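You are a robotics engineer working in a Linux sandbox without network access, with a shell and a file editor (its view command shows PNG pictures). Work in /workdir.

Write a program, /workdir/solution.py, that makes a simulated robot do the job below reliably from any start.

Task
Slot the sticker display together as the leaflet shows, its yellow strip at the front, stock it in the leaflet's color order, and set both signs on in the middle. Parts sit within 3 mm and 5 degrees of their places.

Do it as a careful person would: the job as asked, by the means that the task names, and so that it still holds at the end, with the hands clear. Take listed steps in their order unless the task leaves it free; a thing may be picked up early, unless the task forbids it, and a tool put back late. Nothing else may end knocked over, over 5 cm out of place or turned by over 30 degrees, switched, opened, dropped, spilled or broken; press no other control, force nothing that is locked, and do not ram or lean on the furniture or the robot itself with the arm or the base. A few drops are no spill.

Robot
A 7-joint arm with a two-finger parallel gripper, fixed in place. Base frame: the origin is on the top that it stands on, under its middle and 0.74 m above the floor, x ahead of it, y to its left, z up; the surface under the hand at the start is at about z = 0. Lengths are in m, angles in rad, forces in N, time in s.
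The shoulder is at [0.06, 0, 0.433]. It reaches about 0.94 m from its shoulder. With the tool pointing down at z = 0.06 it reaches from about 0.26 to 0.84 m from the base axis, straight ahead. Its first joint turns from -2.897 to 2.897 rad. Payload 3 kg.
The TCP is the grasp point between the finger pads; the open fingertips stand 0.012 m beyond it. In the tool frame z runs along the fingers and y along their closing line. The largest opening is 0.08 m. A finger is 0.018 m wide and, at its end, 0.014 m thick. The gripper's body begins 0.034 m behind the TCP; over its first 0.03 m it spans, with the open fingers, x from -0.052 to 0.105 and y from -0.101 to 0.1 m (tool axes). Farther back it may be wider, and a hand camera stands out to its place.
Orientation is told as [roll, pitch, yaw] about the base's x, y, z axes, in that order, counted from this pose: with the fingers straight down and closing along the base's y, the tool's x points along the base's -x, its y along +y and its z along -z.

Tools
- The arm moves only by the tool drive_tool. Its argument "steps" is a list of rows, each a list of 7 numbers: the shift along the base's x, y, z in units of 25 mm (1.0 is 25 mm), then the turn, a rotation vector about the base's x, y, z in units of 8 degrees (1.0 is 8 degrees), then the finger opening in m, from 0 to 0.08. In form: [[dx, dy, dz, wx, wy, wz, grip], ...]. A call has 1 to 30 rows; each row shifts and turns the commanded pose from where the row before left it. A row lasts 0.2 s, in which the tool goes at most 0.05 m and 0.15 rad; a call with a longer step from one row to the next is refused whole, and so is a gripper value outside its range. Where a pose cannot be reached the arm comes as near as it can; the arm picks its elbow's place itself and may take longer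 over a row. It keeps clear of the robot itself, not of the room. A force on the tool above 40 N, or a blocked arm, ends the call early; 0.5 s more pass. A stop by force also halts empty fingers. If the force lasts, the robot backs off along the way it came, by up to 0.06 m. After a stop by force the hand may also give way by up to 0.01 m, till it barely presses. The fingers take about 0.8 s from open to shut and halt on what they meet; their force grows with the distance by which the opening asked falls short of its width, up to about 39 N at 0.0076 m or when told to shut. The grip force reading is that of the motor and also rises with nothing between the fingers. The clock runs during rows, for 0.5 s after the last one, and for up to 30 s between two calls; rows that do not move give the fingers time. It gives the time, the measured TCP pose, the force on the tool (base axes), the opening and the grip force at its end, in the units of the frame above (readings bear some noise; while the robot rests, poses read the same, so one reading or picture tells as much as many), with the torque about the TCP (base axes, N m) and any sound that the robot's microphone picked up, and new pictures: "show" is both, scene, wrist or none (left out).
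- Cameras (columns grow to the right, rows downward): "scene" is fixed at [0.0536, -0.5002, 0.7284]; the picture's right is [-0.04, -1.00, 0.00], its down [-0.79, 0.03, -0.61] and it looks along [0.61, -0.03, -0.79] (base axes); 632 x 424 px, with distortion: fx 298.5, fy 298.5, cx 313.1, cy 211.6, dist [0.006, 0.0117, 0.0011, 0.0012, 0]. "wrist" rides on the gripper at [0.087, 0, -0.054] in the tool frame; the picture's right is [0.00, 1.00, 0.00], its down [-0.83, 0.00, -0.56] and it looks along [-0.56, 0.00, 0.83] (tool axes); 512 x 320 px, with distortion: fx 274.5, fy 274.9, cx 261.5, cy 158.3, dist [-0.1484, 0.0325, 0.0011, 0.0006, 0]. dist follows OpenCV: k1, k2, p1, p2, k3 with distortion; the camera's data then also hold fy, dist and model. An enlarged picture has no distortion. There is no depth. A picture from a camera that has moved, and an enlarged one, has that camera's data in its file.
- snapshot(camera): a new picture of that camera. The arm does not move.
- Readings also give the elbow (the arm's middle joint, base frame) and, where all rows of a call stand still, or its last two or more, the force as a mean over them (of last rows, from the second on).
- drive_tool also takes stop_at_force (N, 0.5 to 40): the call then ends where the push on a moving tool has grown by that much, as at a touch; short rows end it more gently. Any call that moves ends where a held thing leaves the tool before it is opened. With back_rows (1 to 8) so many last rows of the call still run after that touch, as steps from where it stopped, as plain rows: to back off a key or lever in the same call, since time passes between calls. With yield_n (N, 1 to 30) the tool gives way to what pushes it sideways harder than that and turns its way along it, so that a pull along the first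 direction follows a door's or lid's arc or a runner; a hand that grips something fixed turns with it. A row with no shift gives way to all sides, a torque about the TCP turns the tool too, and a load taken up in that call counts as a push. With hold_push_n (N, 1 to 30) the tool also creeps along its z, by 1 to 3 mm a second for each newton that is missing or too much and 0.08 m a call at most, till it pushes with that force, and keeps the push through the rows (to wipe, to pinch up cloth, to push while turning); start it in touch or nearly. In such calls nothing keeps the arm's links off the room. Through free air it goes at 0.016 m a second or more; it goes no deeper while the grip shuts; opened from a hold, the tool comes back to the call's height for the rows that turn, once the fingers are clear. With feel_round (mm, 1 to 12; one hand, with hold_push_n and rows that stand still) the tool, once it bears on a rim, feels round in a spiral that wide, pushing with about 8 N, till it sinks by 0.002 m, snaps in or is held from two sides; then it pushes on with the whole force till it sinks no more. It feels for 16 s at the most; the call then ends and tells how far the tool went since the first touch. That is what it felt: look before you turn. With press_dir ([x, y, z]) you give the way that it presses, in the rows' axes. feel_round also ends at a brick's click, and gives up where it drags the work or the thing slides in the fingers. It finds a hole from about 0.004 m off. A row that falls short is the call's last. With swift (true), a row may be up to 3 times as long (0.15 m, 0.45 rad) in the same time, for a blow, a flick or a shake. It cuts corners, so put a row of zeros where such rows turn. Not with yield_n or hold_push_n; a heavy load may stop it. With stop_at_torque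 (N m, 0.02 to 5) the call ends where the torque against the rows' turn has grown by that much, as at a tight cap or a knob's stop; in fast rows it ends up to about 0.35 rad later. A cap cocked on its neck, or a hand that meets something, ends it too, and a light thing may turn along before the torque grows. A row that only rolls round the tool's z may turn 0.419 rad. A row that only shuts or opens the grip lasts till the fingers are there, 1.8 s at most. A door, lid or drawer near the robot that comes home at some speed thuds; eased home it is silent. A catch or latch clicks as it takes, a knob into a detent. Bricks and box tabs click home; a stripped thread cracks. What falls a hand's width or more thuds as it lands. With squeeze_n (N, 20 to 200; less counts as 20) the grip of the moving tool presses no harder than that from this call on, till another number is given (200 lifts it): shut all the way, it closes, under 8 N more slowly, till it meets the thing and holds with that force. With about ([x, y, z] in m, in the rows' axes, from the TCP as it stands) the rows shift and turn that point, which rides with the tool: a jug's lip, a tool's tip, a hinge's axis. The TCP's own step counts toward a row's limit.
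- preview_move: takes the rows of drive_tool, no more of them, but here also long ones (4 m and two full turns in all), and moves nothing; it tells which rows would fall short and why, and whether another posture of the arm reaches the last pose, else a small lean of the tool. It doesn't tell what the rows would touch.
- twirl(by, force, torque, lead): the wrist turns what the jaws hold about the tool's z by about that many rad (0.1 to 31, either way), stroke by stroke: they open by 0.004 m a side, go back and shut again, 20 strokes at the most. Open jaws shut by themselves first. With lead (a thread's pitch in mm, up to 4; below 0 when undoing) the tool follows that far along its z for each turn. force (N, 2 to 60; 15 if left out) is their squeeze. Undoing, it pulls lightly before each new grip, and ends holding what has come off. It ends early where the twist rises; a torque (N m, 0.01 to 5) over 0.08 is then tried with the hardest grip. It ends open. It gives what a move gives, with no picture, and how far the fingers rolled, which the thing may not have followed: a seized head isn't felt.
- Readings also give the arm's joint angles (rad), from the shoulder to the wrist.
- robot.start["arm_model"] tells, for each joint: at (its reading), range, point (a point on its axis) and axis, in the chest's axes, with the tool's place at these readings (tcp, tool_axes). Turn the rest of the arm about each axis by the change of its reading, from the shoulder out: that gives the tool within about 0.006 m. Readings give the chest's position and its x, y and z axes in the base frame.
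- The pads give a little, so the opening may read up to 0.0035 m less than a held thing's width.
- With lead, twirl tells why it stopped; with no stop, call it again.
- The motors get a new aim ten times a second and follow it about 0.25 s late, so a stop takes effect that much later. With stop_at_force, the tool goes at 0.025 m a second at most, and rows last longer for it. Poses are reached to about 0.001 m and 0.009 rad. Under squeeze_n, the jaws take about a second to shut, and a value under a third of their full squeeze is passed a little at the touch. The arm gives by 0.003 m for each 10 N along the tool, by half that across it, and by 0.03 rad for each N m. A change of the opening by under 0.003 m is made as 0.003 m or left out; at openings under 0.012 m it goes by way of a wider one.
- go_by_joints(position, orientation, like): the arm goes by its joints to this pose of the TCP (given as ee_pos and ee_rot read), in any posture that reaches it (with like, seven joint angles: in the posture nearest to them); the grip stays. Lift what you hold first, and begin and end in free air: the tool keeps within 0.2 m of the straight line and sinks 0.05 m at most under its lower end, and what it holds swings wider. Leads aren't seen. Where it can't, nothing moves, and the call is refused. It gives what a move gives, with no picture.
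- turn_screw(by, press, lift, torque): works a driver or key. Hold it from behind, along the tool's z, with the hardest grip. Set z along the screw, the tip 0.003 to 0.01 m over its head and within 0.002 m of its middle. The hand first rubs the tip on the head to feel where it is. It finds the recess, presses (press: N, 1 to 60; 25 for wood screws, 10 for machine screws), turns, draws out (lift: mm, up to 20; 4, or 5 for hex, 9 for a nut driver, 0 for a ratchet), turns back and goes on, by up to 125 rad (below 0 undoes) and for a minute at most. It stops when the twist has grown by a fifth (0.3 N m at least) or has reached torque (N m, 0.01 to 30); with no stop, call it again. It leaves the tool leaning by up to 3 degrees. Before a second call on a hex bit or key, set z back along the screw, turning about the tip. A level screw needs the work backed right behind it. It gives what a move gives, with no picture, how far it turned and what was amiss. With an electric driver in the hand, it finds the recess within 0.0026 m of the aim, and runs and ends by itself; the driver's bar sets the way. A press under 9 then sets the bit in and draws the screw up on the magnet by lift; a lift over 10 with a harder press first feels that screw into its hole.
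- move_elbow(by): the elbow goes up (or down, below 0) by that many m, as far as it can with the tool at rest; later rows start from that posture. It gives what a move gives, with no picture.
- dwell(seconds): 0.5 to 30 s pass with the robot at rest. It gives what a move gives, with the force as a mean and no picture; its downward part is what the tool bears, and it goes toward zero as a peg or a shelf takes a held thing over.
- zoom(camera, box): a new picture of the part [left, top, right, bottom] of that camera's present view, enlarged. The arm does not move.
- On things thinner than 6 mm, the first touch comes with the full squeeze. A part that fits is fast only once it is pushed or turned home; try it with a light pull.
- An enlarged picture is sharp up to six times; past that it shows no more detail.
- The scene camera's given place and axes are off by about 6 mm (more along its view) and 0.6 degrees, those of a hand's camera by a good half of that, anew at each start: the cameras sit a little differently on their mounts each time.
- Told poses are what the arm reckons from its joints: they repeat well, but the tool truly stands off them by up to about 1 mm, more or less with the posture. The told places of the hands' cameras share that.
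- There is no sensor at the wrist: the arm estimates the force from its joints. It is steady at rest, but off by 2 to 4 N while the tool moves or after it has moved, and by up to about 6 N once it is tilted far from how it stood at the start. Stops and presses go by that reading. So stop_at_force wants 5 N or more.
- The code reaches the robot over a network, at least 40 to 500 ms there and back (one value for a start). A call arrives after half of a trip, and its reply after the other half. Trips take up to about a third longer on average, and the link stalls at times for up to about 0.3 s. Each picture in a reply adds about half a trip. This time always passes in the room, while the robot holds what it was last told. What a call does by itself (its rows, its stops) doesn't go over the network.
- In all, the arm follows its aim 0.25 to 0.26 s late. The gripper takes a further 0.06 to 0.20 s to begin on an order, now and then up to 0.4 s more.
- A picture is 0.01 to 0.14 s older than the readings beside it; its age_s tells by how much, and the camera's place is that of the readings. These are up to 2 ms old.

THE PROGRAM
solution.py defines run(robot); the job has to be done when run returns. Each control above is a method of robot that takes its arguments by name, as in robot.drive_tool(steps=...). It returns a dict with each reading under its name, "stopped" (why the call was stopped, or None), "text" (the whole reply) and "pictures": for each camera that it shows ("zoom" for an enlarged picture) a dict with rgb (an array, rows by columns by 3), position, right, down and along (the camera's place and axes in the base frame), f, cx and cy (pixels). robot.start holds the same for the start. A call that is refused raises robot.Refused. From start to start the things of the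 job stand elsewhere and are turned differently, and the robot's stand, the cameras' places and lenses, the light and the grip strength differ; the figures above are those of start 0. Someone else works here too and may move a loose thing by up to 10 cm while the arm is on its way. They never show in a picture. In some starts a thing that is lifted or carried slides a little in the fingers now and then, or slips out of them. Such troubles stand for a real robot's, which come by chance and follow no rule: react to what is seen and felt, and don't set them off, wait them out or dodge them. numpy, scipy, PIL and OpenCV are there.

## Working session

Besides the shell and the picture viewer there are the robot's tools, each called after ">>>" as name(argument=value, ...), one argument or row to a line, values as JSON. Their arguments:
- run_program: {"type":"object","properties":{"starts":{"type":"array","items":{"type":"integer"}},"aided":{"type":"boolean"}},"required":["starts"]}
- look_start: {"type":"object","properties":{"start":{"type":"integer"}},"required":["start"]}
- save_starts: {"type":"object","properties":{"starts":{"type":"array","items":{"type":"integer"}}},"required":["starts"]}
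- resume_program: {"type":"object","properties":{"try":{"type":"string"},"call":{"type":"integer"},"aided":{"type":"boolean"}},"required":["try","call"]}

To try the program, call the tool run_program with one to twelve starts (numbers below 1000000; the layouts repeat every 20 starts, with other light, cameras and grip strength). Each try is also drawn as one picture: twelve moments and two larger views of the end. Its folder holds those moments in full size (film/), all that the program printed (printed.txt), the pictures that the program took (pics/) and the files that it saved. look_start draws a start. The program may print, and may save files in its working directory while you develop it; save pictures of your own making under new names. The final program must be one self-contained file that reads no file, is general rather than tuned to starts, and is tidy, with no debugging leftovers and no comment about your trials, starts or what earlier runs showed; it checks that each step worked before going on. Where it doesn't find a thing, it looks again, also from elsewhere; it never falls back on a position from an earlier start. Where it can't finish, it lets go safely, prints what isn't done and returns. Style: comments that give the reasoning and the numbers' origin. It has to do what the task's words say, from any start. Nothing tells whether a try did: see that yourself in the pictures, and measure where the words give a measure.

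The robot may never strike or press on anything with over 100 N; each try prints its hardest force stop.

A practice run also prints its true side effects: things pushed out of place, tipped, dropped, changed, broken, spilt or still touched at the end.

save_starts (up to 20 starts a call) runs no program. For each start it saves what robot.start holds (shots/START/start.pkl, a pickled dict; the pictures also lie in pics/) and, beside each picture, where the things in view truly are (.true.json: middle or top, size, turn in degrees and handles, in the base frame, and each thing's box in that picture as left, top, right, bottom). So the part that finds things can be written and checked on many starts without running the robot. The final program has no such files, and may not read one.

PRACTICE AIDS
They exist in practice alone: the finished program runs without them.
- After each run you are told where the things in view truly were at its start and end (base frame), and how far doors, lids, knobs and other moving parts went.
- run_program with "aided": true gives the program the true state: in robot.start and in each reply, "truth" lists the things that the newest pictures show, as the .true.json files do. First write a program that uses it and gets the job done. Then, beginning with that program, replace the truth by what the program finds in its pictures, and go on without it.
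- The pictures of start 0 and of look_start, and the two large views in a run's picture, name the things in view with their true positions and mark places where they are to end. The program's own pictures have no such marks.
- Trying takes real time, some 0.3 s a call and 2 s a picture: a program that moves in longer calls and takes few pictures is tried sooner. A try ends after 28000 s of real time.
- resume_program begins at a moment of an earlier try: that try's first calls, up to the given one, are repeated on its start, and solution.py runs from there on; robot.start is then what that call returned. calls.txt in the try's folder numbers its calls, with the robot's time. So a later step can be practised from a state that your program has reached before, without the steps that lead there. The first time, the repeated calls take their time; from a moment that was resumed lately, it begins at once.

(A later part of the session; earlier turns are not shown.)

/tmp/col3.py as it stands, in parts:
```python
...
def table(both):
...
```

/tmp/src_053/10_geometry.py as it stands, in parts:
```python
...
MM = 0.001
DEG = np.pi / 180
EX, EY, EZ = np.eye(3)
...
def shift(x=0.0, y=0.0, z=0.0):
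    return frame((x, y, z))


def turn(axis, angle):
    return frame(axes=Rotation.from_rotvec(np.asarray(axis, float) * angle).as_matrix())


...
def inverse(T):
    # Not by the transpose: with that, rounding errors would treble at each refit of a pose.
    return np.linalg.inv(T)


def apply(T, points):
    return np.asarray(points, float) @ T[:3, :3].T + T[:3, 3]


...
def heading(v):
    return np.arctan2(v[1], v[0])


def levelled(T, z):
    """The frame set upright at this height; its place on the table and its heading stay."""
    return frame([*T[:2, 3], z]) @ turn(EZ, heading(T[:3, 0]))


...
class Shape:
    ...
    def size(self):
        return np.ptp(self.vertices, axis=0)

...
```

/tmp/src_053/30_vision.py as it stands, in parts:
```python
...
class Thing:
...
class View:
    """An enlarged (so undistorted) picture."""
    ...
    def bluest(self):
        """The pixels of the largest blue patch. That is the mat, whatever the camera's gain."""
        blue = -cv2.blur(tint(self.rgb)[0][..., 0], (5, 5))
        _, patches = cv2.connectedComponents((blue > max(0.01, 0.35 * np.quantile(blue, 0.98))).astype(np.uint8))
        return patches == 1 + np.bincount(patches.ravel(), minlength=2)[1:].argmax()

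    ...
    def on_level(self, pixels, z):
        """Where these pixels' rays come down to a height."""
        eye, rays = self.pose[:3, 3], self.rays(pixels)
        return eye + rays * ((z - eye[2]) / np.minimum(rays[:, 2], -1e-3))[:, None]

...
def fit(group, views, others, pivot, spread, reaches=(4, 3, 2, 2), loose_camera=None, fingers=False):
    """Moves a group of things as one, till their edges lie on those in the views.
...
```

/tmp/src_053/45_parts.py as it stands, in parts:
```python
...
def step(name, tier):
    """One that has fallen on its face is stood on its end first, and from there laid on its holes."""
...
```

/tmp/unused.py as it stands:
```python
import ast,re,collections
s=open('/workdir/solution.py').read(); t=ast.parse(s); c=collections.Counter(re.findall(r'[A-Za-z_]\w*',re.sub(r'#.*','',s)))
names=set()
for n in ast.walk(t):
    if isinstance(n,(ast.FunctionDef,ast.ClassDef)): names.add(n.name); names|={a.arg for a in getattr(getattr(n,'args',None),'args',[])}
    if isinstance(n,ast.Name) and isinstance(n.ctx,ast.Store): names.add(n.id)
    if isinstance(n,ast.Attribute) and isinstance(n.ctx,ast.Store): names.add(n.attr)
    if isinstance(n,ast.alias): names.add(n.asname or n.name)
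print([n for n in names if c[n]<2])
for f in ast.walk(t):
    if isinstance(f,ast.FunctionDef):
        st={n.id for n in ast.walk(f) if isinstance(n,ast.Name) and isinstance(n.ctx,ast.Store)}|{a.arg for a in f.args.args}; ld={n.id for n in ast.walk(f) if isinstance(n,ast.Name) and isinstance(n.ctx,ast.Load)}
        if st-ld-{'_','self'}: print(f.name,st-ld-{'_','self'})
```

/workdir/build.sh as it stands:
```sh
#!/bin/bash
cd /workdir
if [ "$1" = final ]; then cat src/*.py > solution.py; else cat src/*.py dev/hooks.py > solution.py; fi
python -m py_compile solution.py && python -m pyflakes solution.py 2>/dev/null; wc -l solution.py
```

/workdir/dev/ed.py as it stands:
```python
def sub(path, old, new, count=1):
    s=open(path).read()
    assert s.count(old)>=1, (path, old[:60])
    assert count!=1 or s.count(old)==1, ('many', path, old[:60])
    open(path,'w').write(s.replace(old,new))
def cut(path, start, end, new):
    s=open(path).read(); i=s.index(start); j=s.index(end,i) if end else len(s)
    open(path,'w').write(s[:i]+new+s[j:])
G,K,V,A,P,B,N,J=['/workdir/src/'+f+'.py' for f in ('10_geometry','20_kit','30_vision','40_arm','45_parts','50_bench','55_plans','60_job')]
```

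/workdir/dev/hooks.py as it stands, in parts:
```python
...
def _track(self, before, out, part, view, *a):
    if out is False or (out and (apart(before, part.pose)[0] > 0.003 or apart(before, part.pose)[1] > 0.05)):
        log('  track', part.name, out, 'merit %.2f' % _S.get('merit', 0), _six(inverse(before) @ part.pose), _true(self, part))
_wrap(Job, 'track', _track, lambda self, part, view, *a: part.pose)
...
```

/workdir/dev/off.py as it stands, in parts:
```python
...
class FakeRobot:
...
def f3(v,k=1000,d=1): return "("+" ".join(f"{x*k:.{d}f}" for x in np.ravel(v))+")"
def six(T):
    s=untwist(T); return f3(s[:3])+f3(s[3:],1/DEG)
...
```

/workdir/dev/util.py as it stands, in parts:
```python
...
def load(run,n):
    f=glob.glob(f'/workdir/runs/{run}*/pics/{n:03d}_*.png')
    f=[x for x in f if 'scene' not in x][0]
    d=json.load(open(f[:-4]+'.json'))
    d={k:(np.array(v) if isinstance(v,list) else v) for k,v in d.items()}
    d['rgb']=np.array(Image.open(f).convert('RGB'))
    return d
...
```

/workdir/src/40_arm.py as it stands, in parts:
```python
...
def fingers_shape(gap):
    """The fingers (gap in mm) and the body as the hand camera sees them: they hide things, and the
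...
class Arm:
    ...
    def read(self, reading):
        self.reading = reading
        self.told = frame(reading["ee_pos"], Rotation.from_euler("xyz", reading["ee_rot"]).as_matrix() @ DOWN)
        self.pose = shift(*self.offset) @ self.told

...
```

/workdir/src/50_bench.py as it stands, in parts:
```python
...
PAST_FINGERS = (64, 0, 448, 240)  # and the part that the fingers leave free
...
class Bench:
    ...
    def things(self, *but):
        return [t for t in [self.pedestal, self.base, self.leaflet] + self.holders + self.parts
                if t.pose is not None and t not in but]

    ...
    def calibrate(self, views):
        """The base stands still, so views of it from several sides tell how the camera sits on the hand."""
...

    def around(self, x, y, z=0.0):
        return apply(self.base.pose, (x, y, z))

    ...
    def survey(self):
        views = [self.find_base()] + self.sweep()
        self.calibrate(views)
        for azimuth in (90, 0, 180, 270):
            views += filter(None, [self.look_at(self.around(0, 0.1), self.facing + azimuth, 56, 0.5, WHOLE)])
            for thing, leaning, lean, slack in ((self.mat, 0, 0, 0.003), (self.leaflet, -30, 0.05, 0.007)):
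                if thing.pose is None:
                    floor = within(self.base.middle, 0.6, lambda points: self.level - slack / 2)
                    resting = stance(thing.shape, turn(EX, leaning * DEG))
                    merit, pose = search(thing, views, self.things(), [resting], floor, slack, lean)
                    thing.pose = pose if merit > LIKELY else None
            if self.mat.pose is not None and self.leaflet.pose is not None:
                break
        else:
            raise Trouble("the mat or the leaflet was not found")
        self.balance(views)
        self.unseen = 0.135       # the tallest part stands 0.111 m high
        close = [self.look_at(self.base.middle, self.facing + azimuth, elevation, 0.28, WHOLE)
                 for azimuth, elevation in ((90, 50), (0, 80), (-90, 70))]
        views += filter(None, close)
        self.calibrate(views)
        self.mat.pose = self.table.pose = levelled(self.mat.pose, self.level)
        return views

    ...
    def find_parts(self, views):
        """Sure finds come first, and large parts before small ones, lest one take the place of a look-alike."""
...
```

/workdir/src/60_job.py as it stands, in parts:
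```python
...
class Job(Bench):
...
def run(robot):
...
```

```bash
cd /workdir && cat dev/replay.py; cat runs/058_start248/pics/003_zoom.json | head -c 700; echo; sed -n 26,200p src/30_vision*
```

```text
# replays the survey of a run on its saved views
exec(open('/workdir/dev/off.py').read().split("if __name__")[0])
def replay(run,upto='all'):
    d0=f'/workdir/runs/{run}'; st=sorted(glob.glob(d0+'/state*.pkl')); n0=int(st[0][-7:-4]) if st else 99
    D=[pickle.load(open(f,'rb')) for f in sorted(glob.glob(d0+'/view*.pkl')) if int(f[-7:-4])<=n0]
    start=pickle.load(open(d0+'/start.pkl','rb')); robot=FakeRobot(start); job=Job(robot); cur={}
    def zoom(camera,box):
        if camera=='scene': return dict(pictures=dict(zoom=start['pictures']['scene']))
        d=cur['d']; T=d['told']
        return dict(pictures=dict(zoom=dict(rgb=d['rgb'],position=T[:3,3],right=T[:3,0],down=T[:3,1],along=T[:3,2],f=d['f'],cx=d['centre'][0],cy=d['centre'][1])))
    robot.zoom=zoom; used=set(); truth={}
    def look_at(point,azimuth,elevation,distance,box=PAST_FINGERS):
        f={512:230,384:321,192:703}[box[2]-box[0]]; eye=point-distance*np.array([np.cos(azimuth*DEG)*np.cos(elevation*DEG),np.sin(azimuth*DEG)*np.cos(elevation*DEG),-np.sin(elevation*DEG)])
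        c=[i for i,d in enumerate(D) if i not in used and abs(d['f']/f-1)<0.14]
        if not c: return None
        i=min(c,key=lambda i:np.linalg.norm(D[i]['told'][:3,3]-eye)) if used and box==WHOLE and job.base.pose is not None else c[0]; used.add(i); cur['d']=D[i]; job.arm.read(dict(start,**D[i]['reading'])); return job.snap(box)
    job.look_at=look_at
    for L in [start.get('truth',[])]+[d['truth'] for d in D]:
        for t in (L if isinstance(L,list) else L.get('things',[])):
            if 'centre' in t: truth[(t['name'],)+tuple(np.round(t['centre'],2))]=t
    job.truth=list(truth.values()); job.by={t.name:t for t in job.parts}
    job.views=[job.find_base()] if upto=='base' else job.survey()
    if upto=='all': job.find_parts(job.views); job.order=job.read_leaflet()
    return job
def errors(job):
    out={}
    for part in job.parts:
        key={'side':'side','rail':'rail','box':part.name.split()[0]}.get(part.name.split()[1],part.name.split()[0])
        L=[t for t in job.truth if key in t['name']]
        if part.pose is None: out[part.name]=None
        elif L:
            t=min(L,key=lambda t:np.linalg.norm(t['centre']-part.middle)); out[part.name]=np.r_[job.base.pose[:3,:3].T@(t['centre']-part.middle)*1000,t.get('tilt',0)-np.arccos(np.clip(part.pose[2,2],-1,1))/DEG]
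    return out
if __name__=='__main__':
    for d in sorted(sum([glob.glob('/workdir/runs/'+p) for p in sys.argv[1:]],[])):
        run=os.path.basename(d); t=time.time()
        try: job=replay(run)
        except Trouble as e: print(run,e); continue
        E=errors(job); V=np.array([e for e in E.values() if e is not None])
        print(run,job.camera.gain.round(2),'med',np.median(V,0)[:3].round(1),'rms',np.sqrt((V**2).mean(0))[:3].round(1),[(k,None if e is None else tuple(int(x) for x in e.round())) for k,e in E.items() if e is None or abs(e).max()>3],'t %.0f'%(time.time()-t),flush=True)
{"position": [0.3699, -0.1837, 0.4824], "right": [0.4439, 0.896, -0.0011], "down": [0.8677, -0.4296, 0.2504], "along": [0.2239, -0.1121, -0.9681], "f": 230.2, "cx": 262.3, "cy": 159.0, "age_s": 0.087}
def tint(rgb):
    """Two numbers for the hue and its strength, and the logarithm of the brightness."""
    r, g, b = np.moveaxis(np.asarray(rgb, np.float32) + 8, -1, 0)    # the offset calms grain in the dark
    total = r + g + b
    return np.stack([r - b, (2 * g - r - b) / 3 ** 0.5], -1) / total[..., None], np.log(total / 3)


def colour_misfit(rgb, shades, gain):
    """Squared distance from a colour of the palette, in units of its spread over light and shade."""
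    hue, light = tint(rgb / gain)
    hues, lights = tint(shades)
    expected = np.stack([np.interp(light, lights, h) for h in hues.T], -1)
    strength, way, miss = np.linalg.norm(expected, axis=-1), unit(expected), hue - expected
    grain = 0.9 / np.exp(light) / np.sqrt(gain.mean())
    along, across = (miss * way).sum(-1), miss[..., 0] * way[..., 1] - miss[..., 1] * way[..., 0]
    beyond = np.maximum(0, np.maximum(lights[0] - light, light - lights[-1]) - 0.12)
    return ((along / (0.02 + 0.1 * strength + grain)) ** 2 + (across / (0.008 + 0.035 * strength + grain)) ** 2
            + (beyond / 0.12) ** 2)


@functools.cache
def likeness_tables(gain):
    """How well each colour fits, beside the best one (0 to 1), for 64 levels of red, green and blue.
    The levels go by the square root, so they are finer in the dark."""
    rgb, gain, misfits = (np.indices((64, 64, 64), np.float32).reshape(3, -1).T + 0.5) ** 2 / 16, np.float32(gain), {}
    for colour, stages in PALETTE.items():
        shades = np.concatenate([np.linspace(*pair, 4) for pair in itertools.pairwise(stages)])
        # A bright camera may cut off the strongest channel.
        misfits[colour] = np.minimum(*(colour_misfit(rgb, np.minimum(shades, top), gain) for top in (255 / gain, 255)))
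    best = np.minimum(np.min(list(misfits.values()), axis=0), 12)
    return {colour: (1 / (1 + np.exp(np.minimum(misfit - best - 3, 30)))).astype(np.float32)
            for colour, misfit in misfits.items()}


class Thing:
    def __init__(self, name, shape, pose=None):
        self.name, self.shape, self.pose = name, shape, pose

    @property
    def middle(self):
        return apply(self.pose, self.shape.middle)

    @property
    def bottom(self):
        return apply(self.pose, self.shape.vertices)[:, 2].min()

    @property
    def top(self):
        return apply(self.pose, self.shape.corners)[:, 2].max()

    def hit(self, eye, rays):
        """How far each ray from the eye goes till it enters the thing (infinity if it doesn't)."""
        eye, rays = apply(inverse(self.pose), eye), rays @ self.pose[:3, :3]

        def entry(planes, rays):
            # Shrunk a little, so that a solid does not hide its own edges.
            height, fall = planes[:, :3] @ eye + planes[:, 3] + 0.15 * MM, -planes[:, :3] @ rays.T + 1e-12
            cut = height[:, None] / fall
            first, last = np.where(fall > 0, cut, 0).max(0), np.where(fall < 0, cut, np.inf).min(0)
            return np.where(first < last, first, np.inf)

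        low, high = self.shape.bounds[0]
        depth = entry(np.c_[np.r_[np.eye(3), -np.eye(3)], np.r_[-high, low]], rays)
        near = np.isfinite(depth)
        if near.any():
            depth[near] = np.min([entry(planes, rays[near]) for planes in self.shape.solids], axis=0)
        return depth


class Camera:
    """What is learnt about a camera: how it sits off its told pose, and the gain of its red, green and blue."""

    def __init__(self):
        self.error = np.zeros(6)
        self.gain = np.ones(3)


class View:
    """An enlarged (so undistorted) picture."""

    def __init__(self, picture, camera, hand=None):
        self.camera, self.hand = camera, hand
        self.rgb = picture["rgb"].astype(np.float32)
        self.told = frame(picture["position"], Rotation.from_matrix(
            np.transpose([picture[key] for key in ("right", "down", "along")])).as_matrix())
        self.f, self.centre = picture["f"], np.array([picture["cx"], picture["cy"]])
        self.size = np.array(self.rgb.shape[1::-1])
        r, g, b = np.moveaxis((4 * np.sqrt(cv2.GaussianBlur(self.rgb, (0, 0), 0.6))).astype(np.int32), -1, 0)
        self.levels = (r * 64 + g) * 64 + b
        self.shadows = {}

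    @property
    def pose(self):
        return self.told @ twist(self.camera.error)

    def likeness(self, colour):
        return likeness_tables(tuple(self.camera.gain))[colour][self.levels]

    def bluest(self):
        """The pixels of the largest blue patch. That is the mat, whatever the camera's gain."""
        blue = -cv2.blur(tint(self.rgb)[0][..., 0], (5, 5))
        _, patches = cv2.connectedComponents((blue > max(0.01, 0.35 * np.quantile(blue, 0.98))).astype(np.uint8))
        return patches == 1 + np.bincount(patches.ravel(), minlength=2)[1:].argmax()

    def project(self, points):
        q = apply(inverse(self.pose), points)
        return q[..., :2] / np.maximum(q[..., 2:], 1e-3) * self.f + self.centre

    def shows(self, pixels, border=0):
        return ((pixels >= border) & (pixels <= self.size - 1 - border)).all(-1)

    def rays(self, pixels):
        return unit(np.c_[(pixels - self.centre) / self.f, np.ones(len(pixels))]) @ self.pose[:3, :3].T

    def on_level(self, pixels, z):
        """Where these pixels' rays come down to a height."""
        eye, rays = self.pose[:3, 3], self.rays(pixels)
        return eye + rays * ((z - eye[2]) / np.minimum(rays[:, 2], -1e-3))[:, None]

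    def shadow(self, thing):
        """The distance to a thing at every other pixel, kept for as long as it stays put."""
        relative = inverse(self.pose) @ thing.pose
        if thing not in self.shadows or not np.array_equal(self.shadows[thing][0], relative):
            depth = np.full(self.size[::-1] // 2, np.inf, np.float32)
            outline = self.project(apply(thing.pose, thing.shape.corners)) / 2
            if apply(relative, thing.shape.corners)[:, 2].min() < 0:    # it reaches behind the camera
                outline = np.array([(0, 0), self.size])
            x0, y0, x1, y1 = np.clip([outline.min(0), outline.max(0) + 1], 0, self.size // 2).astype(int).ravel()
            y, x = np.mgrid[y0:y1, x0:x1].reshape(2, -1)
            depth[y, x] = thing.hit(self.pose[:3, 3], self.rays(2 * np.c_[x, y] + 0.5))
            self.shadows[thing] = relative, depth
        return self.shadows[thing][1]


class Evidence:
    """What one view says for and against a shape at any pose, given the things known already."""

    def __init__(self, view, shape, others):
        self.view, self.shape = view, shape
        depth = np.full(view.size[::-1] // 2, 9.0, np.float32)
        taken, alike = np.zeros(depth.shape, np.uint8), [shape.colour, LOOK_ALIKES.get(shape.colour, shape.colour)]
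        for other in others + ([view.hand] if view.hand else []):
            depth = np.minimum(depth, view.shadow(other))
            if other.shape.colour in alike:
                taken |= np.isfinite(view.shadow(other))
            elif set(alike) & set(other.shape.colours):     # only its print, such as the base's yellow strip
                pixels = view.project(apply(other.pose, other.shape.specks[np.isin(other.shape.paints, alike), 0]))
                cv2.fillConvexPoly(taken, cv2.convexHull(np.round(pixels / 2).astype(np.int32)), 1)
        size, spread = tuple(view.size), np.ones((3, 3), np.uint8)
        self.depth = cv2.resize(cv2.erode(depth, spread), size, interpolation=cv2.INTER_NEAREST)
        taken = cv2.resize(cv2.dilate(taken, spread), size, interpolation=cv2.INTER_NEAREST) > 0
        self.votes = np.array([2 * view.likeness(colour) - 1 for colour in shape.colours])
        # Colour that a known thing accounts for speaks neither for this one nor against it.
        self.votes[0][taken] = np.minimum(self.votes[0][taken], 0)

    def weigh(self, poses, count=160):
        """For each pose, in m^2: the votes' sum, the area that is seen, the area that faces the camera,
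        and the area that is seen but says nothing."""
        view, probes = self.view, self.shape.probes
        relative = (inverse(view.pose) @ poses).astype(np.float32)
        eyes = -np.einsum("nij,ni->nj", relative[:, :3, :3], relative[:, :3, 3])
        # A few probes stand in for all, drawn by how much of the picture they take up.
        share = np.cumsum(probes.cover(eyes[::1 + len(eyes) // 8]).mean(0) + 0.02 * probes.area)
        pick = np.searchsorted(share, (np.arange(count) + 0.5) / count * share[-1])
        area = probes.cover(eyes, pick) * (share[-1] / count / np.diff(share, prepend=0)[pick])
        x, y, z = (relative[:, :3, :3] @ probes.place[pick].T + relative[:, :3, 3:]).transpose(1, 0, 2)
        z = np.maximum(z, 1e-3)
        u, v = x / z * view.f + view.centre[0] + 0.5, y / z * view.f + view.centre[1] + 0.5
        shown = (u >= 0) & (u < view.size[0]) & (v >= 0) & (v < view.size[1])
        pixel = (v * shown).astype(np.int32) * view.size[0] + (u * shown).astype(np.int32)
        seen = area * (shown & (self.depth.take(pixel) > np.sqrt(x * x + y * y + z * z) - 3 * MM))
        votes = self.votes.take(pixel + probes.paint[pick] * self.depth.size) * probes.sign[pick]
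        return np.array([(seen * votes).sum(1), seen.sum(1), area.sum(1), (seen * (votes == 0)).sum(1)])
```

```bash
cd /workdir && python3 - <<'E'
import cv2,glob,numpy as np
fs=sorted(glob.glob('runs/058_start248/pics/*_zoom.png'))[1:21]
ims=[]
for f in fs:
    im=cv2.resize(cv2.imread(f),(320,200),interpolation=cv2.INTER_AREA)[::-1,::-1].copy(); cv2.putText(im,f.split('/')[-1][:3],(4,14),0,.5,(255,0,255),1); ims.append(im)
cv2.imwrite('v/b.png',np.vstack([np.hstack(ims[i:i+4]) for i in range(0,20,4)]))
E
```

```text
(no output)
```

View /workdir/v/b.png

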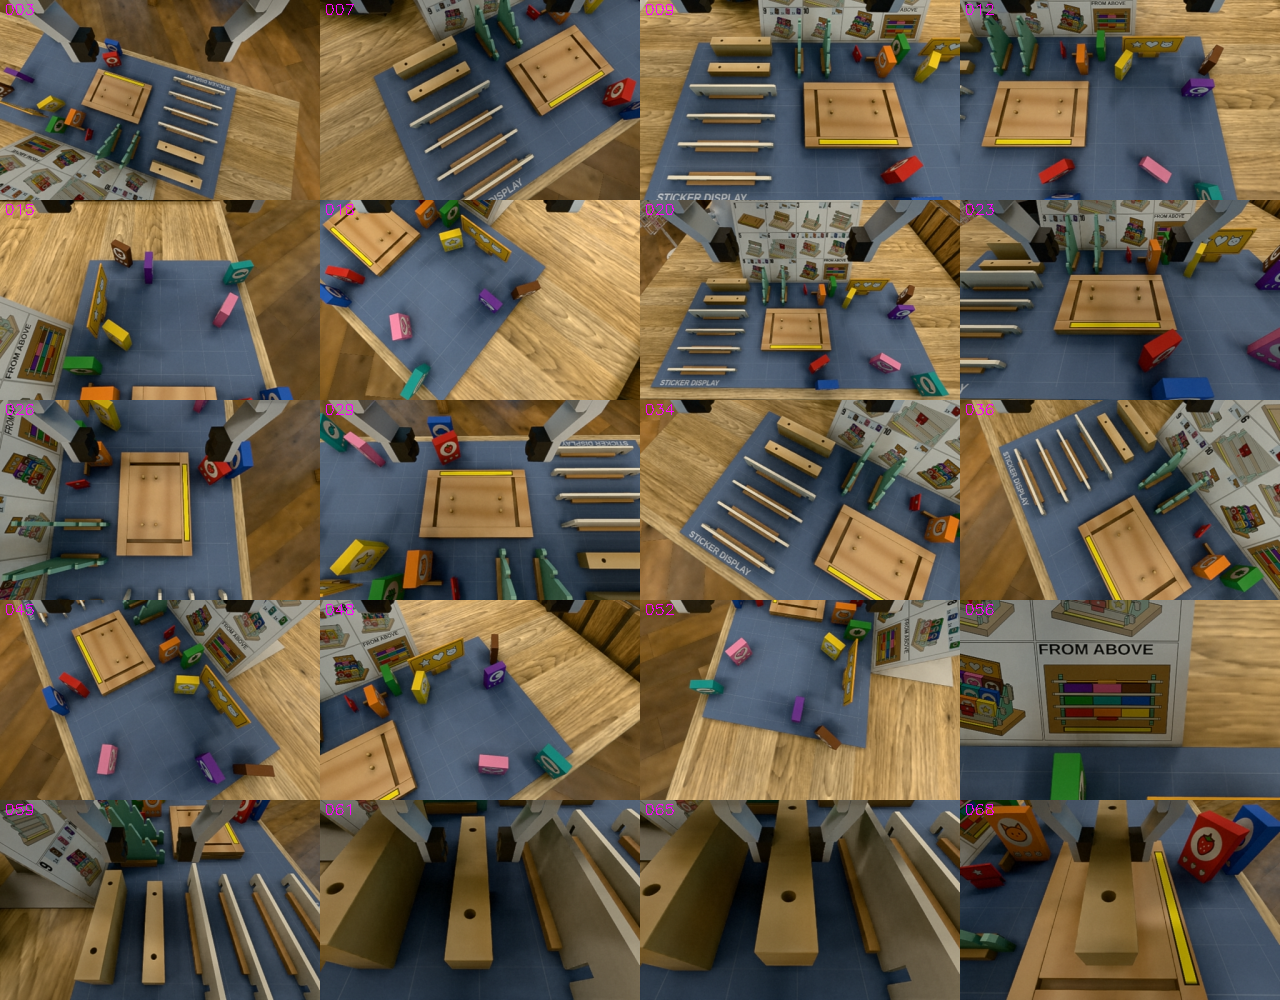

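```bash
cd /workdir && echo '{"real":400,"scene":0,"calls":92}' > dev/cfg.json && ./build.sh
```

```text
2655 solution.py
```

>>> run_program(
  starts=[248],
)

```text
start 248: the program ran to its end; ended at 215 s after 92 calls; force stops 0; side effects: none; picture: runs/059_start248/film.png
truly, at the start (base frame, m): low step middle [0.304, -0.233, 0.021], turned 45.0 degrees; high step middle [0.262, -0.191, 0.033], turned 45.0 degrees; stepped side middle [0.38, -0.112, 0.06], turned 45.0 degrees; stepped side middle [0.426, -0.066, 0.06], turned 45.0 degrees; slotted rail middle [0.463, -0.393, 0.02], turned 45.0 degrees; slotted rail middle [0.424, -0.354, 0.02], turned 45.0 degrees; slotted rail middle [0.385, -0.315, 0.02], turned 45.0 degrees; back panel middle [0.346, -0.276, 0.032], turned 45.0 degrees; red sticker box middle [0.674, -0.166, 0.041], turned -105.0 degrees; orange sticker box middle [0.536, 0.01, 0.041], turned 137.0 degrees; yellow sticker box middle [0.611, 0.065, 0.041], turned -78.0 degrees; green sticker box middle [0.539, 0.065, 0.041], turned -45.0 degrees; teal sticker box middle [0.887, -0.013, 0.041], turned -34.0 degrees; blue sticker box middle [0.716, -0.189, 0.041], turned 46.0 degrees; purple sticker box middle [0.757, 0.136, 0.041], turned -137.0 degrees; pink sticker box middle [0.791, -0.045, 0.041], turned -170.0 degrees
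truly, at the end (base frame, m): low step middle [0.557, -0.133, 0.039], turned 45.0 degrees; high step middle [0.54, -0.115, 0.051], turned 45.0 degrees; stepped side middle [0.38, -0.112, 0.06], turned 45.0 degrees; stepped side middle [0.503, -0.183, 0.07], turned 45.0 degrees; slotted rail middle [0.463, -0.393, 0.02], turned 45.0 degrees; slotted rail middle [0.424, -0.354, 0.02], turned 45.0 degrees; slotted rail middle [0.385, -0.315, 0.02], turned 45.0 degrees; back panel middle [0.347, -0.276, 0.032], turned 45.0 degrees; red sticker box middle [0.674, -0.166, 0.041], turned -105.0 degrees; orange sticker box middle [0.536, 0.01, 0.041], turned 137.0 degrees; yellow sticker box middle [0.611, 0.065, 0.041], turned -78.0 degrees; green sticker box middle [0.539, 0.065, 0.041], turned -45.0 degrees; teal sticker box middle [0.887, -0.013, 0.041], turned -34.0 degrees; blue sticker box middle [0.716, -0.189, 0.041], turned 46.0 degrees; purple sticker box middle [0.757, 0.136, 0.041], turned -137.0 degrees; pink sticker box middle [0.791, -0.045, 0.041], turned -170.0 degrees
```

```bash
cd /workdir && cp /tmp/final_058.py solution.py; cat runs/059_start248/log.txt | cut -c1-200; ls runs/059_start248
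```

```text
[  0    0s] CFG /workdir/runs/059_start248 None
[ 25   72s] LOW STEP real 61 cpu 19 j3 -0.1
[ 27   76s]   seek rear rail False False 
[ 29   79s]   last look 1.91 (-0.3 0.2 -0.0)(0.0 -0.0 -0.0) 
[ 33   83s]   held merit 1.88 (-0.1 0.1 -0.4)(-0.0 0.2 0.2) gap 23.1 
[ 33   83s]   took low step (0 0 21) w 24 open 35 gap 23.1 lean 0 roll 0 price 3.18 r 0.38 
[ 35   88s]   held merit 1.60 (0.1 -0.0 -0.2)(-0.0 0.0 0.0) gap 23.1 
[ 36   93s]   lower h=0.2 off (0.0 -0.8) F (-0 0 1)  
[ 39   96s]   inspect low step ok 1 merit 1.51 0.4 mm 0.2 deg (0.3 -0.4 -0.1) 
[ 39   96s] HIGH STEP real 87 cpu 21 j3 -0.3
[ 43  102s]   last look 1.82 (0.1 -0.2 -0.0)(-0.0 0.0 -0.0) 
[ 47  107s]   held merit 1.83 (-0.0 0.2 0.1)(0.2 0.2 0.0) gap 23.4 
[ 47  107s]   took high step (0 0 46) w 24 open 42 gap 23.4 lean 10 roll 0 price 3.39 r 0.32 
[ 48  110s] STOPPED stopped in row 7: the held thing left the tool; the commanded pose is now the measured one | time_s: 109.7 ee_pos: [0.3154, -0.177, 0.1512] ee_rot: [0.204, -0.171, 0.799] contact_f
[ 48  110s]   LOST high step
[ 48  110s] TROUBLE in move : it slipped out of the fingers
[ 48  110s]   RECOVER None
[ 50  112s] HIGH STEP real 103 cpu 23 j3 -0.5
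[ 52  116s]   seek high step True (292.1 -168.1 32.8) 
[ 59  138s]   STUDIED high step True [1.84, 1.85] at (-213 160 6) up [-0. -0.  1.] 
[ 64  153s]   last look 1.87 (0.4 0.1 0.0)(0.0 0.0 -0.0) 
[ 68  158s]   held merit 1.83 (-0.4 0.1 -0.0)(0.1 -0.0 0.0) gap 23.6 
[ 68  158s]   took high step (-45 0 45) w 24 open 37 gap 23.6 lean 0 roll 0 price 3.94 r 0.33 
[ 70  163s]   held merit 1.61 (0.6 0.0 -0.3)(-0.0 -4.7 0.1) gap 23.6 
[ 71  168s]   lower h=0.2 off (0.0 -0.3) F (2 1 1)  
[ 74  170s]   inspect high step ok 1 merit 1.50 0.2 mm 0.1 deg (0.1 0.1 -0.1) 
[ 74  170s] LEFT SIDE real 158 cpu 26 j3 0.3
[ 78  179s]   last look 1.22 (-0.7 0.1 -0.0)(0.0 0.0 -0.3) 
[ 81  183s]   took left side (22 0 76) w 6 open 18 gap 6.0 lean 0 roll 0 price 3.10 r 0.41 
[ 83  186s]   held merit 1.64 (-0.6 0.1 -0.2)(-0.0 -0.1 0.1) gap 6.0 
[ 84  192s]   lower h=4.8 off (0.2 1.7) F (-0 1 -0)  
[ 85  196s]   lower h=2.1 off (0.3 1.9) F (1 0 2)  
[ 91  208s]   display True share 0.98 (0.2 0.3 -0.7)(-0.0 0.0 -0.0)
[ 91  208s]   inspect left side ok 2 merit 1.63 0.4 mm 0.7 deg (0.4 0.8 0.2) 
[ 91  208s] RIGHT SIDE real 204 cpu 29 j3 0.2
[ 92  214s] STOP calls
[ 92  214s] END real 208
calls.txt
film
film.png
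joints.txt
log.txt
pics
printed.txt
solution.py
start.pkl
state025.pkl
state039.pkl
state050.pkl
state074.pkl
state091.pkl
view003.pkl
view006.pkl
view008.pkl
view010.pkl
view012.pkl
view014.pkl
view016.pkl
view018.pkl
view020.pkl
view022.pkl
view025.pkl
view027.pkl
view029.pkl
view033.pkl
view035.pkl
view039.pkl
view041.pkl
view043.pkl
view047.pkl
view052.pkl
view054.pkl
view056.pkl
view059.pkl
view062.pkl
view064.pkl
view068.pkl
view070.pkl
view074.pkl
view076.pkl
view078.pkl
view083.pkl
view088.pkl
view091.pkl
```

```bash
cd /workdir && cat > dev/replay2.py <<'E'
# replays the survey of an unaided final run on its saved pictures, in the order they were taken
exec(open('/workdir/dev/off.py').read().split("if __name__")[0])
import json
from PIL import Image
def pic(f):
    d=json.load(open(f[:-4]+'.json')); return dict({k:np.array(v) if isinstance(v,list) else v for k,v in d.items()},rgb=np.array(Image.open(f).convert('RGB')))
def replay(run,verbose=True,upto='all'):
    d0=f'/workdir/runs/{run}'; n=int(run.split('start')[-1])
    start=pickle.load(open(f'/workdir/shots/{n%20}/start.pkl','rb'))
    F=sorted(glob.glob(d0+'/pics/*_zoom.png')); robot=FakeRobot(start); job=Job(robot); it=iter(F)
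    def zoom(camera,box):
        f=next(it); job.last=f; return dict(pictures=dict(zoom=pic(f)))
    robot.zoom=zoom
    def look_at(point,azimuth,elevation,distance,box=PAST_FINGERS):
        v=View(zoom('wrist',box)['pictures']['zoom'],job.camera,Thing('hand',fingers_shape(80.0)))
        H=v.told@inverse(job.mount); job.sightings.append((H,v.told)); v.hand.pose=job.arm.pose=H; v.name=job.last[-12:-9]
        return v
    job.look_at=look_at; job.by={t.name:t for t in job.parts}; job.next=lambda: look_at(0,0,0,0)
    job.views=job.survey()
    if upto=='survey': return job
    if verbose:
        seek=job.seek
        def s(part,views,*a,**k):
            out=seek(part,views,*a,**k); print('  seek',part.name,a[:1],out,'merit %.2f'%M[0],None if M[1] is None else f3(apply(M[1],part.shape.middle),d=0),flush=True); return out
        job.seek=s
    job.find_parts(job.views)
    return job
M=[0,None]; _search=search
def search(*a,**k):
    out=_search(*a,**k); M[:]=out; return out
if __name__=='__main__':
    job=replay(sys.argv[1]); print(job.camera.gain, six(job.mat.pose), f3(job.base.middle), job.last)
    for p in job.parts: print(p.name, None if p.pose is None else f3(p.middle,d=0), p.in_doubt)
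E
timeout 200 python3 -u dev/replay2.py 058_start248; python3 - <<'E'
import pickle,numpy as np
d=pickle.load(open('/workdir/runs/059_start248/state025.pkl','rb')); print(d['gain'], d['things']['mat'][:3,3], d['things']['base'][:3,3])
E
```

```text
  seek high step (1.3,) True merit 1.55 (262 -191 33)
  seek header sign (1.3,) True merit 1.37 (626 139 52)
  seek back panel (1.3,) True merit 1.46 (346 -276 32)
  seek left side (1.3,) True merit 1.33 (426 -66 60)
  seek right side (1.3,) True merit 1.31 (380 -112 60)
  seek low step (1.3,) True merit 1.82 (304 -233 21)
  seek front rail (1.3,) True merit 1.41 (424 -354 20)
  seek middle rail (1.3,) True merit 1.39 (385 -315 20)
  seek rear rail (1.3,) True merit 1.36 (463 -393 19)
  seek red box (1.3,) True merit 1.55 (674 -167 41)
  seek brown box (1.3,) True merit 1.37 (741 212 40)
  seek orange box (1.3,) True merit 1.48 (536 11 41)
  seek yellow box (1.3,) True merit 1.55 (611 65 41)
  seek green box (1.3,) True merit 1.57 (539 66 41)
  seek teal box (1.3,) True merit 1.52 (888 -14 41)
  seek blue box (1.3,) True merit 1.54 (717 -189 41)
  seek purple box (1.3,) True merit 1.63 (757 136 41)
  seek pink box (1.3,) True merit 1.70 (792 -45 41)
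  seek small sign (1.3,) False merit 1.29 (474 -3 25)
  seek small sign () True merit 1.29 (474 -3 25)
[0.99213463 0.95756676 0.90325423] (541.6 -116.7 8.8)(-0.0 -0.0 -135.0) (555.1 -131.1 17.8) /workdir/runs/058_start248/pics/034_zoom.png
low step (304 -233 21) False
high step (262 -191 33) False
left side (426 -66 60) False
right side (380 -112 60) False
front rail (424 -354 20) False
middle rail (385 -315 20) False
rear rail (463 -393 20) False
back panel (346 -276 32) False
small sign (474 -3 25) True
red box (674 -167 41) False
brown box (741 212 41) False
orange box (536 10 41) False
yellow box (611 65 41) False
green box (539 65 41) False
teal box (888 -14 41) False
blue box (717 -189 41) False
purple box (757 136 41) True
pink box (792 -45 41) False
header sign (626 139 52) False
[1.01403228 0.98324153 0.92474444] [ 0.54145972 -0.11680635  0.00882925] [ 0.55512267 -0.13091285  0.02682925]
```

```bash
cd /workdir && cat > /tmp/r2.py <<'E'
exec(open('/workdir/dev/replay2.py').read().split("if __name__=='__main__':\n    job=replay")[0])
_s2=search
def search(thing,views,*a,**k):
    out=_s2(thing,views,*a,**k); print('search',thing.name,[getattr(v,'name','') for v in views],'%.2f'%out[0],None if out[1] is None else six(out[1]),flush=True); return out
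job=replay(sys.argv[1],upto='survey')
E
timeout 200 python3 -u /tmp/r2.py 058_start248; ls runs/058_start248/pics | grep png | head -24 | tr '\n' ' '
```

```text
search base ['003'] 1.71 (550.7 -129.9 21.2)(-0.1 0.1 44.8)
search mat ['003', '007', '009', '012', '015', '018', '020'] 0.83 (569.2 -144.1 8.5)(-0.2 -0.1 -135.1)
search leaflet ['003', '007', '009', '012', '015', '018', '020'] 1.54 (413.5 11.1 6.4)(-28.3 -11.5 44.0)
search mat ['003', '007', '009', '012', '015', '018', '020', '023'] 1.23 (541.6 -116.7 8.3)(-0.1 -0.1 -135.0)
000_scene.png 000_wrist.png 001_zoom.png 003_zoom.png 007_zoom.png 009_zoom.png 012_zoom.png 015_zoom.png 018_zoom.png 020_zoom.png 023_zoom.png 026_zoom.png 029_zoom.png 034_zoom.png 036_zoom.png 045_zoom.png 048_zoom.png 052_zoom.png 056_zoom.png 059_zoom.png 061_zoom.png 065_zoom.png 068_zoom.png 072_zoom.png 
```

```bash
cd /workdir && cp -r src /tmp/src_058 && python3 - <<'E'
exec(open('/workdir/dev/ed.py').read())
sub(B,'''    def around(self, x, y, z=0.0):
''','''    def centre_mat(self, views):
        """So large a thing has most of its colour right even some centimetres off its place, and the strip of table
        that it then seems to cover passes for a step. So it is slid to where it takes in the most blue."""
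        blue = np.concatenate([view.on_level(np.argwhere(view.bluest())[::11, ::-1], self.level) for view in views])
        blue, slides = apply(inverse(self.mat.pose), blue)[:, None, :2], np.arange(-80, 81)[:, None]
        # A millimetre of the mat holds 0.13 % of the blue or more; a slide has to gain a tenth of that.
        gains = (abs(blue - slides * MM) < self.mat.shape.size[:2] / 2).mean(0) - 1.3e-4 * abs(slides)
        self.mat.pose = self.mat.pose @ shift(*slides[gains.argmax(0), 0] * MM)
        fit([self.mat], views, self.things(), self.mat.pose, [0.004, 0.004, 0, 0, 0, 0.02])
        self.mat.pose = self.table.pose = levelled(self.mat.pose, self.level)

    def around(self, x, y, z=0.0):
''')
sub(B,'''        self.calibrate(views)
        self.mat.pose = self.table.pose = levelled(self.mat.pose, self.level)
        return views''','''        self.calibrate(views)
        self.mat.pose = levelled(self.mat.pose, self.level)
        self.centre_mat(views)
        return views''')
E
cat > /tmp/r3.py <<'E'
exec(open('/workdir/dev/replay2.py').read().split("if __name__=='__main__':\n    job=replay")[0])
_s2=search
def search(thing,views,*a,**k):
    m,p=_s2(thing,views,*a,**k)
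    if thing.name=='mat': print(run,'merit %.2f'%m,end=' '); m=max(m,1.0) if 'start248' in run else m
    return m,p
_c=Bench.centre_mat
def rel(j):
    T=inverse(j.base.pose)@j.mat.pose; return f3(T[:2,3])+' %.2f'%((heading(T[:3,0])/DEG+90)%180-90)
def c(self,views):
    P=self.mat.pose; print('before',rel(self),end=' '); t=time.process_time(); _c(self,views); print('after',rel(self),'t %.1f'%(time.process_time()-t),end=' | '); Q=self.mat.pose
    for d in (shift(0.05,-0.03)@turn(EZ,0.015),shift(-0.02,0.045)):
        self.mat.pose=Q@d; _c(self,views); print(rel(self),end=' ')
    print(flush=True); self.mat.pose=self.table.pose=Q
Bench.centre_mat=c
for run in sys.argv[1:]:
    try: job=replay(run,upto='survey')
    except Exception as e: print(run,'EXC',repr(e)); continue
    if '248' in run:
        job.find_parts(job.views); print([(p.name,None if p.pose is None else f3(p.middle,d=0)) for p in job.parts[:9]],flush=True)
E
export OMP_NUM_THREADS=1 OPENBLAS_NUM_THREADS=1
(timeout 110 python3 -u /tmp/r3.py 058_start248 058_start240 058_start241 058_start243 058_start244 058_start245 053_start212 053_start214 053_start215 053_start217 > /tmp/ra.txt 2>&1 & timeout 110 python3 -u /tmp/r3.py 058_start246 058_start247 058_start250 058_start251 058_start253 058_start256 053_start218 053_start219 053_start222 053_start229 > /tmp/rb.txt 2>&1; wait); cat /tmp/ra.txt /tmp/rb.txt
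```

```text
058_start248 merit 0.83 before (0.8 -19.2) 0.01 after (-0.0 19.8) 0.02 t 0.3 | (-0.0 19.8) 0.02 (-0.0 19.8) 0.02 
[('low step', '(304 -233 21)'), ('high step', '(261 -191 33)'), ('left side', '(426 -66 60)'), ('right side', '(380 -112 60)'), ('front rail', '(424 -354 20)'), ('middle rail', '(385 -315 20)'), ('rear rail', '(463 -393 20)'), ('back panel', '(346 -276 32)'), ('small sign', '(474 -3 25)')]
058_start240 merit 1.36 before (0.1 19.6) 0.04 after (-0.0 19.7) 0.03 t 0.3 | (-0.0 19.7) 0.03 (-0.0 19.7) 0.03 
058_start241 merit 1.27 before (0.3 19.6) 0.06 after (0.1 19.9) 0.01 t 0.3 | (0.1 19.9) 0.02 (0.1 19.9) 0.01 
058_start243 merit 1.06 before (6.3 20.2) -0.01 after (0.5 20.0) -0.02 t 0.3 | (0.5 20.0) -0.02 (0.5 20.0) -0.02 
058_start244 merit 1.37 before (-0.1 19.6) 0.02 after (0.0 19.6) 0.02 t 0.4 | (0.0 19.6) 0.02 (0.1 19.6) 0.02 
058_start245 merit 1.35 before (0.3 20.0) 0.02 after (0.2 20.1) 0.00 t 0.3 | (0.2 20.1) 0.00 (0.3 20.1) 0.00 
053_start212 merit 1.35 before (-0.2 19.8) 0.01 after (-0.1 19.8) -0.01 t 0.3 | (-0.1 19.8) -0.01 (-0.1 19.8) -0.01 
053_start214 merit 1.28 before (0.1 19.8) 0.05 after (-0.3 19.8) 0.07 t 0.3 | (-0.3 19.8) 0.08 (-0.3 19.8) 0.07 
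053_start215 merit 1.25 before (-0.0 20.0) 0.01 after (-0.0 19.9) -0.06 t 0.3 | (-0.0 19.6) -0.03 (-0.0 19.9) -0.06 
053_start217 merit 1.08 before (-28.1 19.6) 0.04 after (-0.3 19.9) 0.01 t 0.3 | (-0.3 19.9) 0.01 (-0.3 19.9) 0.01 
058_start246 merit 1.11 before (-21.0 19.4) 0.04 after (0.1 19.8) -0.00 t 0.3 | (0.1 19.8) 0.01 (0.1 19.8) -0.00 
058_start247 merit 1.34 before (0.1 19.6) 0.01 after (0.1 19.8) -0.02 t 0.3 | (0.1 19.7) 0.00 (0.1 19.8) -0.01 
058_start250 merit 1.35 before (0.1 19.9) 0.03 after (-0.2 20.0) 0.01 t 0.3 | (-0.2 20.0) 0.01 (-0.2 20.0) 0.01 
058_start251 merit 1.34 before (0.1 19.9) 0.01 after (-0.2 20.1) 0.00 t 0.3 | (-0.2 20.1) 0.00 (-0.2 20.1) 0.00 
058_start253 merit 1.34 before (0.2 20.0) 0.03 after (0.1 20.2) 0.01 t 0.3 | (0.1 20.2) 0.01 (0.1 20.2) 0.01 
058_start256 merit 1.35 before (0.3 19.9) 0.04 after (-0.3 20.0) 0.00 t 0.3 | (-0.3 20.0) 0.01 (-0.3 20.0) 0.00 
053_start218 merit 1.33 before (0.3 19.9) 0.05 after (0.2 19.9) 0.04 t 0.3 | (0.2 19.9) 0.05 (0.2 19.9) 0.04 
053_start219 merit 1.29 before (0.1 19.9) 0.04 after (-0.2 20.0) -0.00 t 0.3 | (-0.2 20.0) -0.00 (-0.1 20.0) -0.00 
053_start222 merit 1.31 before (-0.1 20.0) -0.01 after (-0.1 20.0) -0.01 t 0.3 | (-0.1 20.0) -0.01 (-0.1 20.0) -0.01 
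053_start229 merit 1.32 before (0.1 19.9) -0.00 after (0.3 20.0) 0.00 t 0.3 | (0.3 20.0) 0.00 (0.3 20.0) 0.00 
```

```bash
cd /workdir && cat > /tmp/r4.py <<'E'
exec(open('/workdir/dev/replay2.py').read().split("if __name__=='__main__':\n    job=replay")[0])
_s2=search
def search(thing,views,*a,**k):
    m,p=_s2(thing,views,*a,**k)
    return (max(m,1.0) if thing.name=='mat' else m),p
def c(self,views): self.table.pose=self.mat.pose
Bench.centre_mat=c
job=replay('058_start248',upto='survey'); job.find_parts(job.views)
print([(p.name,None if p.pose is None else f3(p.middle,d=0)) for p in job.parts], job.last)
E
timeout 60 python3 -u /tmp/r4.py; ./build.sh final && awk 'length>120' solution.py; python3 /tmp/unused.py; python3 -c "import ast;ast.parse(open('solution.py').read())"; cp solution.py /tmp/final_060.py; cp -r src /tmp/src_060; diff /tmp/final_058.py solution.py
```

```text
[('low step', '(304 -233 21)'), ('high step', '(526 -403 33)'), ('left side', '(426 -66 60)'), ('right side', '(380 -112 60)'), ('front rail', '(424 -354 20)'), ('middle rail', '(463 -393 20)'), ('rear rail', '(385 -315 20)'), ('back panel', '(346 -276 32)'), ('small sign', '(474 -3 25)'), ('red box', '(674 -167 41)'), ('brown box', '(741 212 41)'), ('orange box', '(536 11 41)'), ('yellow box', '(611 65 41)'), ('green box', '(539 65 41)'), ('teal box', '(888 -14 41)'), ('blue box', '(717 -189 41)'), ('purple box', '(757 136 41)'), ('pink box', '(792 -45 41)'), ('header sign', '(626 139 52)')] /workdir/runs/058_start248/pics/052_zoom.png
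2501 solution.py
['run']
1672a1673,1683
>     def centre_mat(self, views):
>         """So large a thing has most of its colour right even some centimetres off its place, and the strip of table
>         that it then seems to cover passes for a step. So it is slid to where it takes in the most blue."""
>         blue = np.concatenate([view.on_level(np.argwhere(view.bluest())[::11, ::-1], self.level) for view in views])
>         blue, slides = apply(inverse(self.mat.pose), blue)[:, None, :2], np.arange(-80, 81)[:, None]
>         # A millimetre of the mat holds 0.13 % of the blue or more; a slide has to gain a tenth of that.
>         gains = (abs(blue - slides * MM) < self.mat.shape.size[:2] / 2).mean(0) - 1.3e-4 * abs(slides)
>         self.mat.pose = self.mat.pose @ shift(*slides[gains.argmax(0), 0] * MM)
>         fit([self.mat], views, self.things(), self.mat.pose, [0.004, 0.004, 0, 0, 0, 0.02])
>         self.mat.pose = self.table.pose = levelled(self.mat.pose, self.level)
> 
1704c1715,1716
<         self.mat.pose = self.table.pose = levelled(self.mat.pose, self.level)
---
>         self.mat.pose = levelled(self.mat.pose, self.level)
>         self.centre_mat(views)
```

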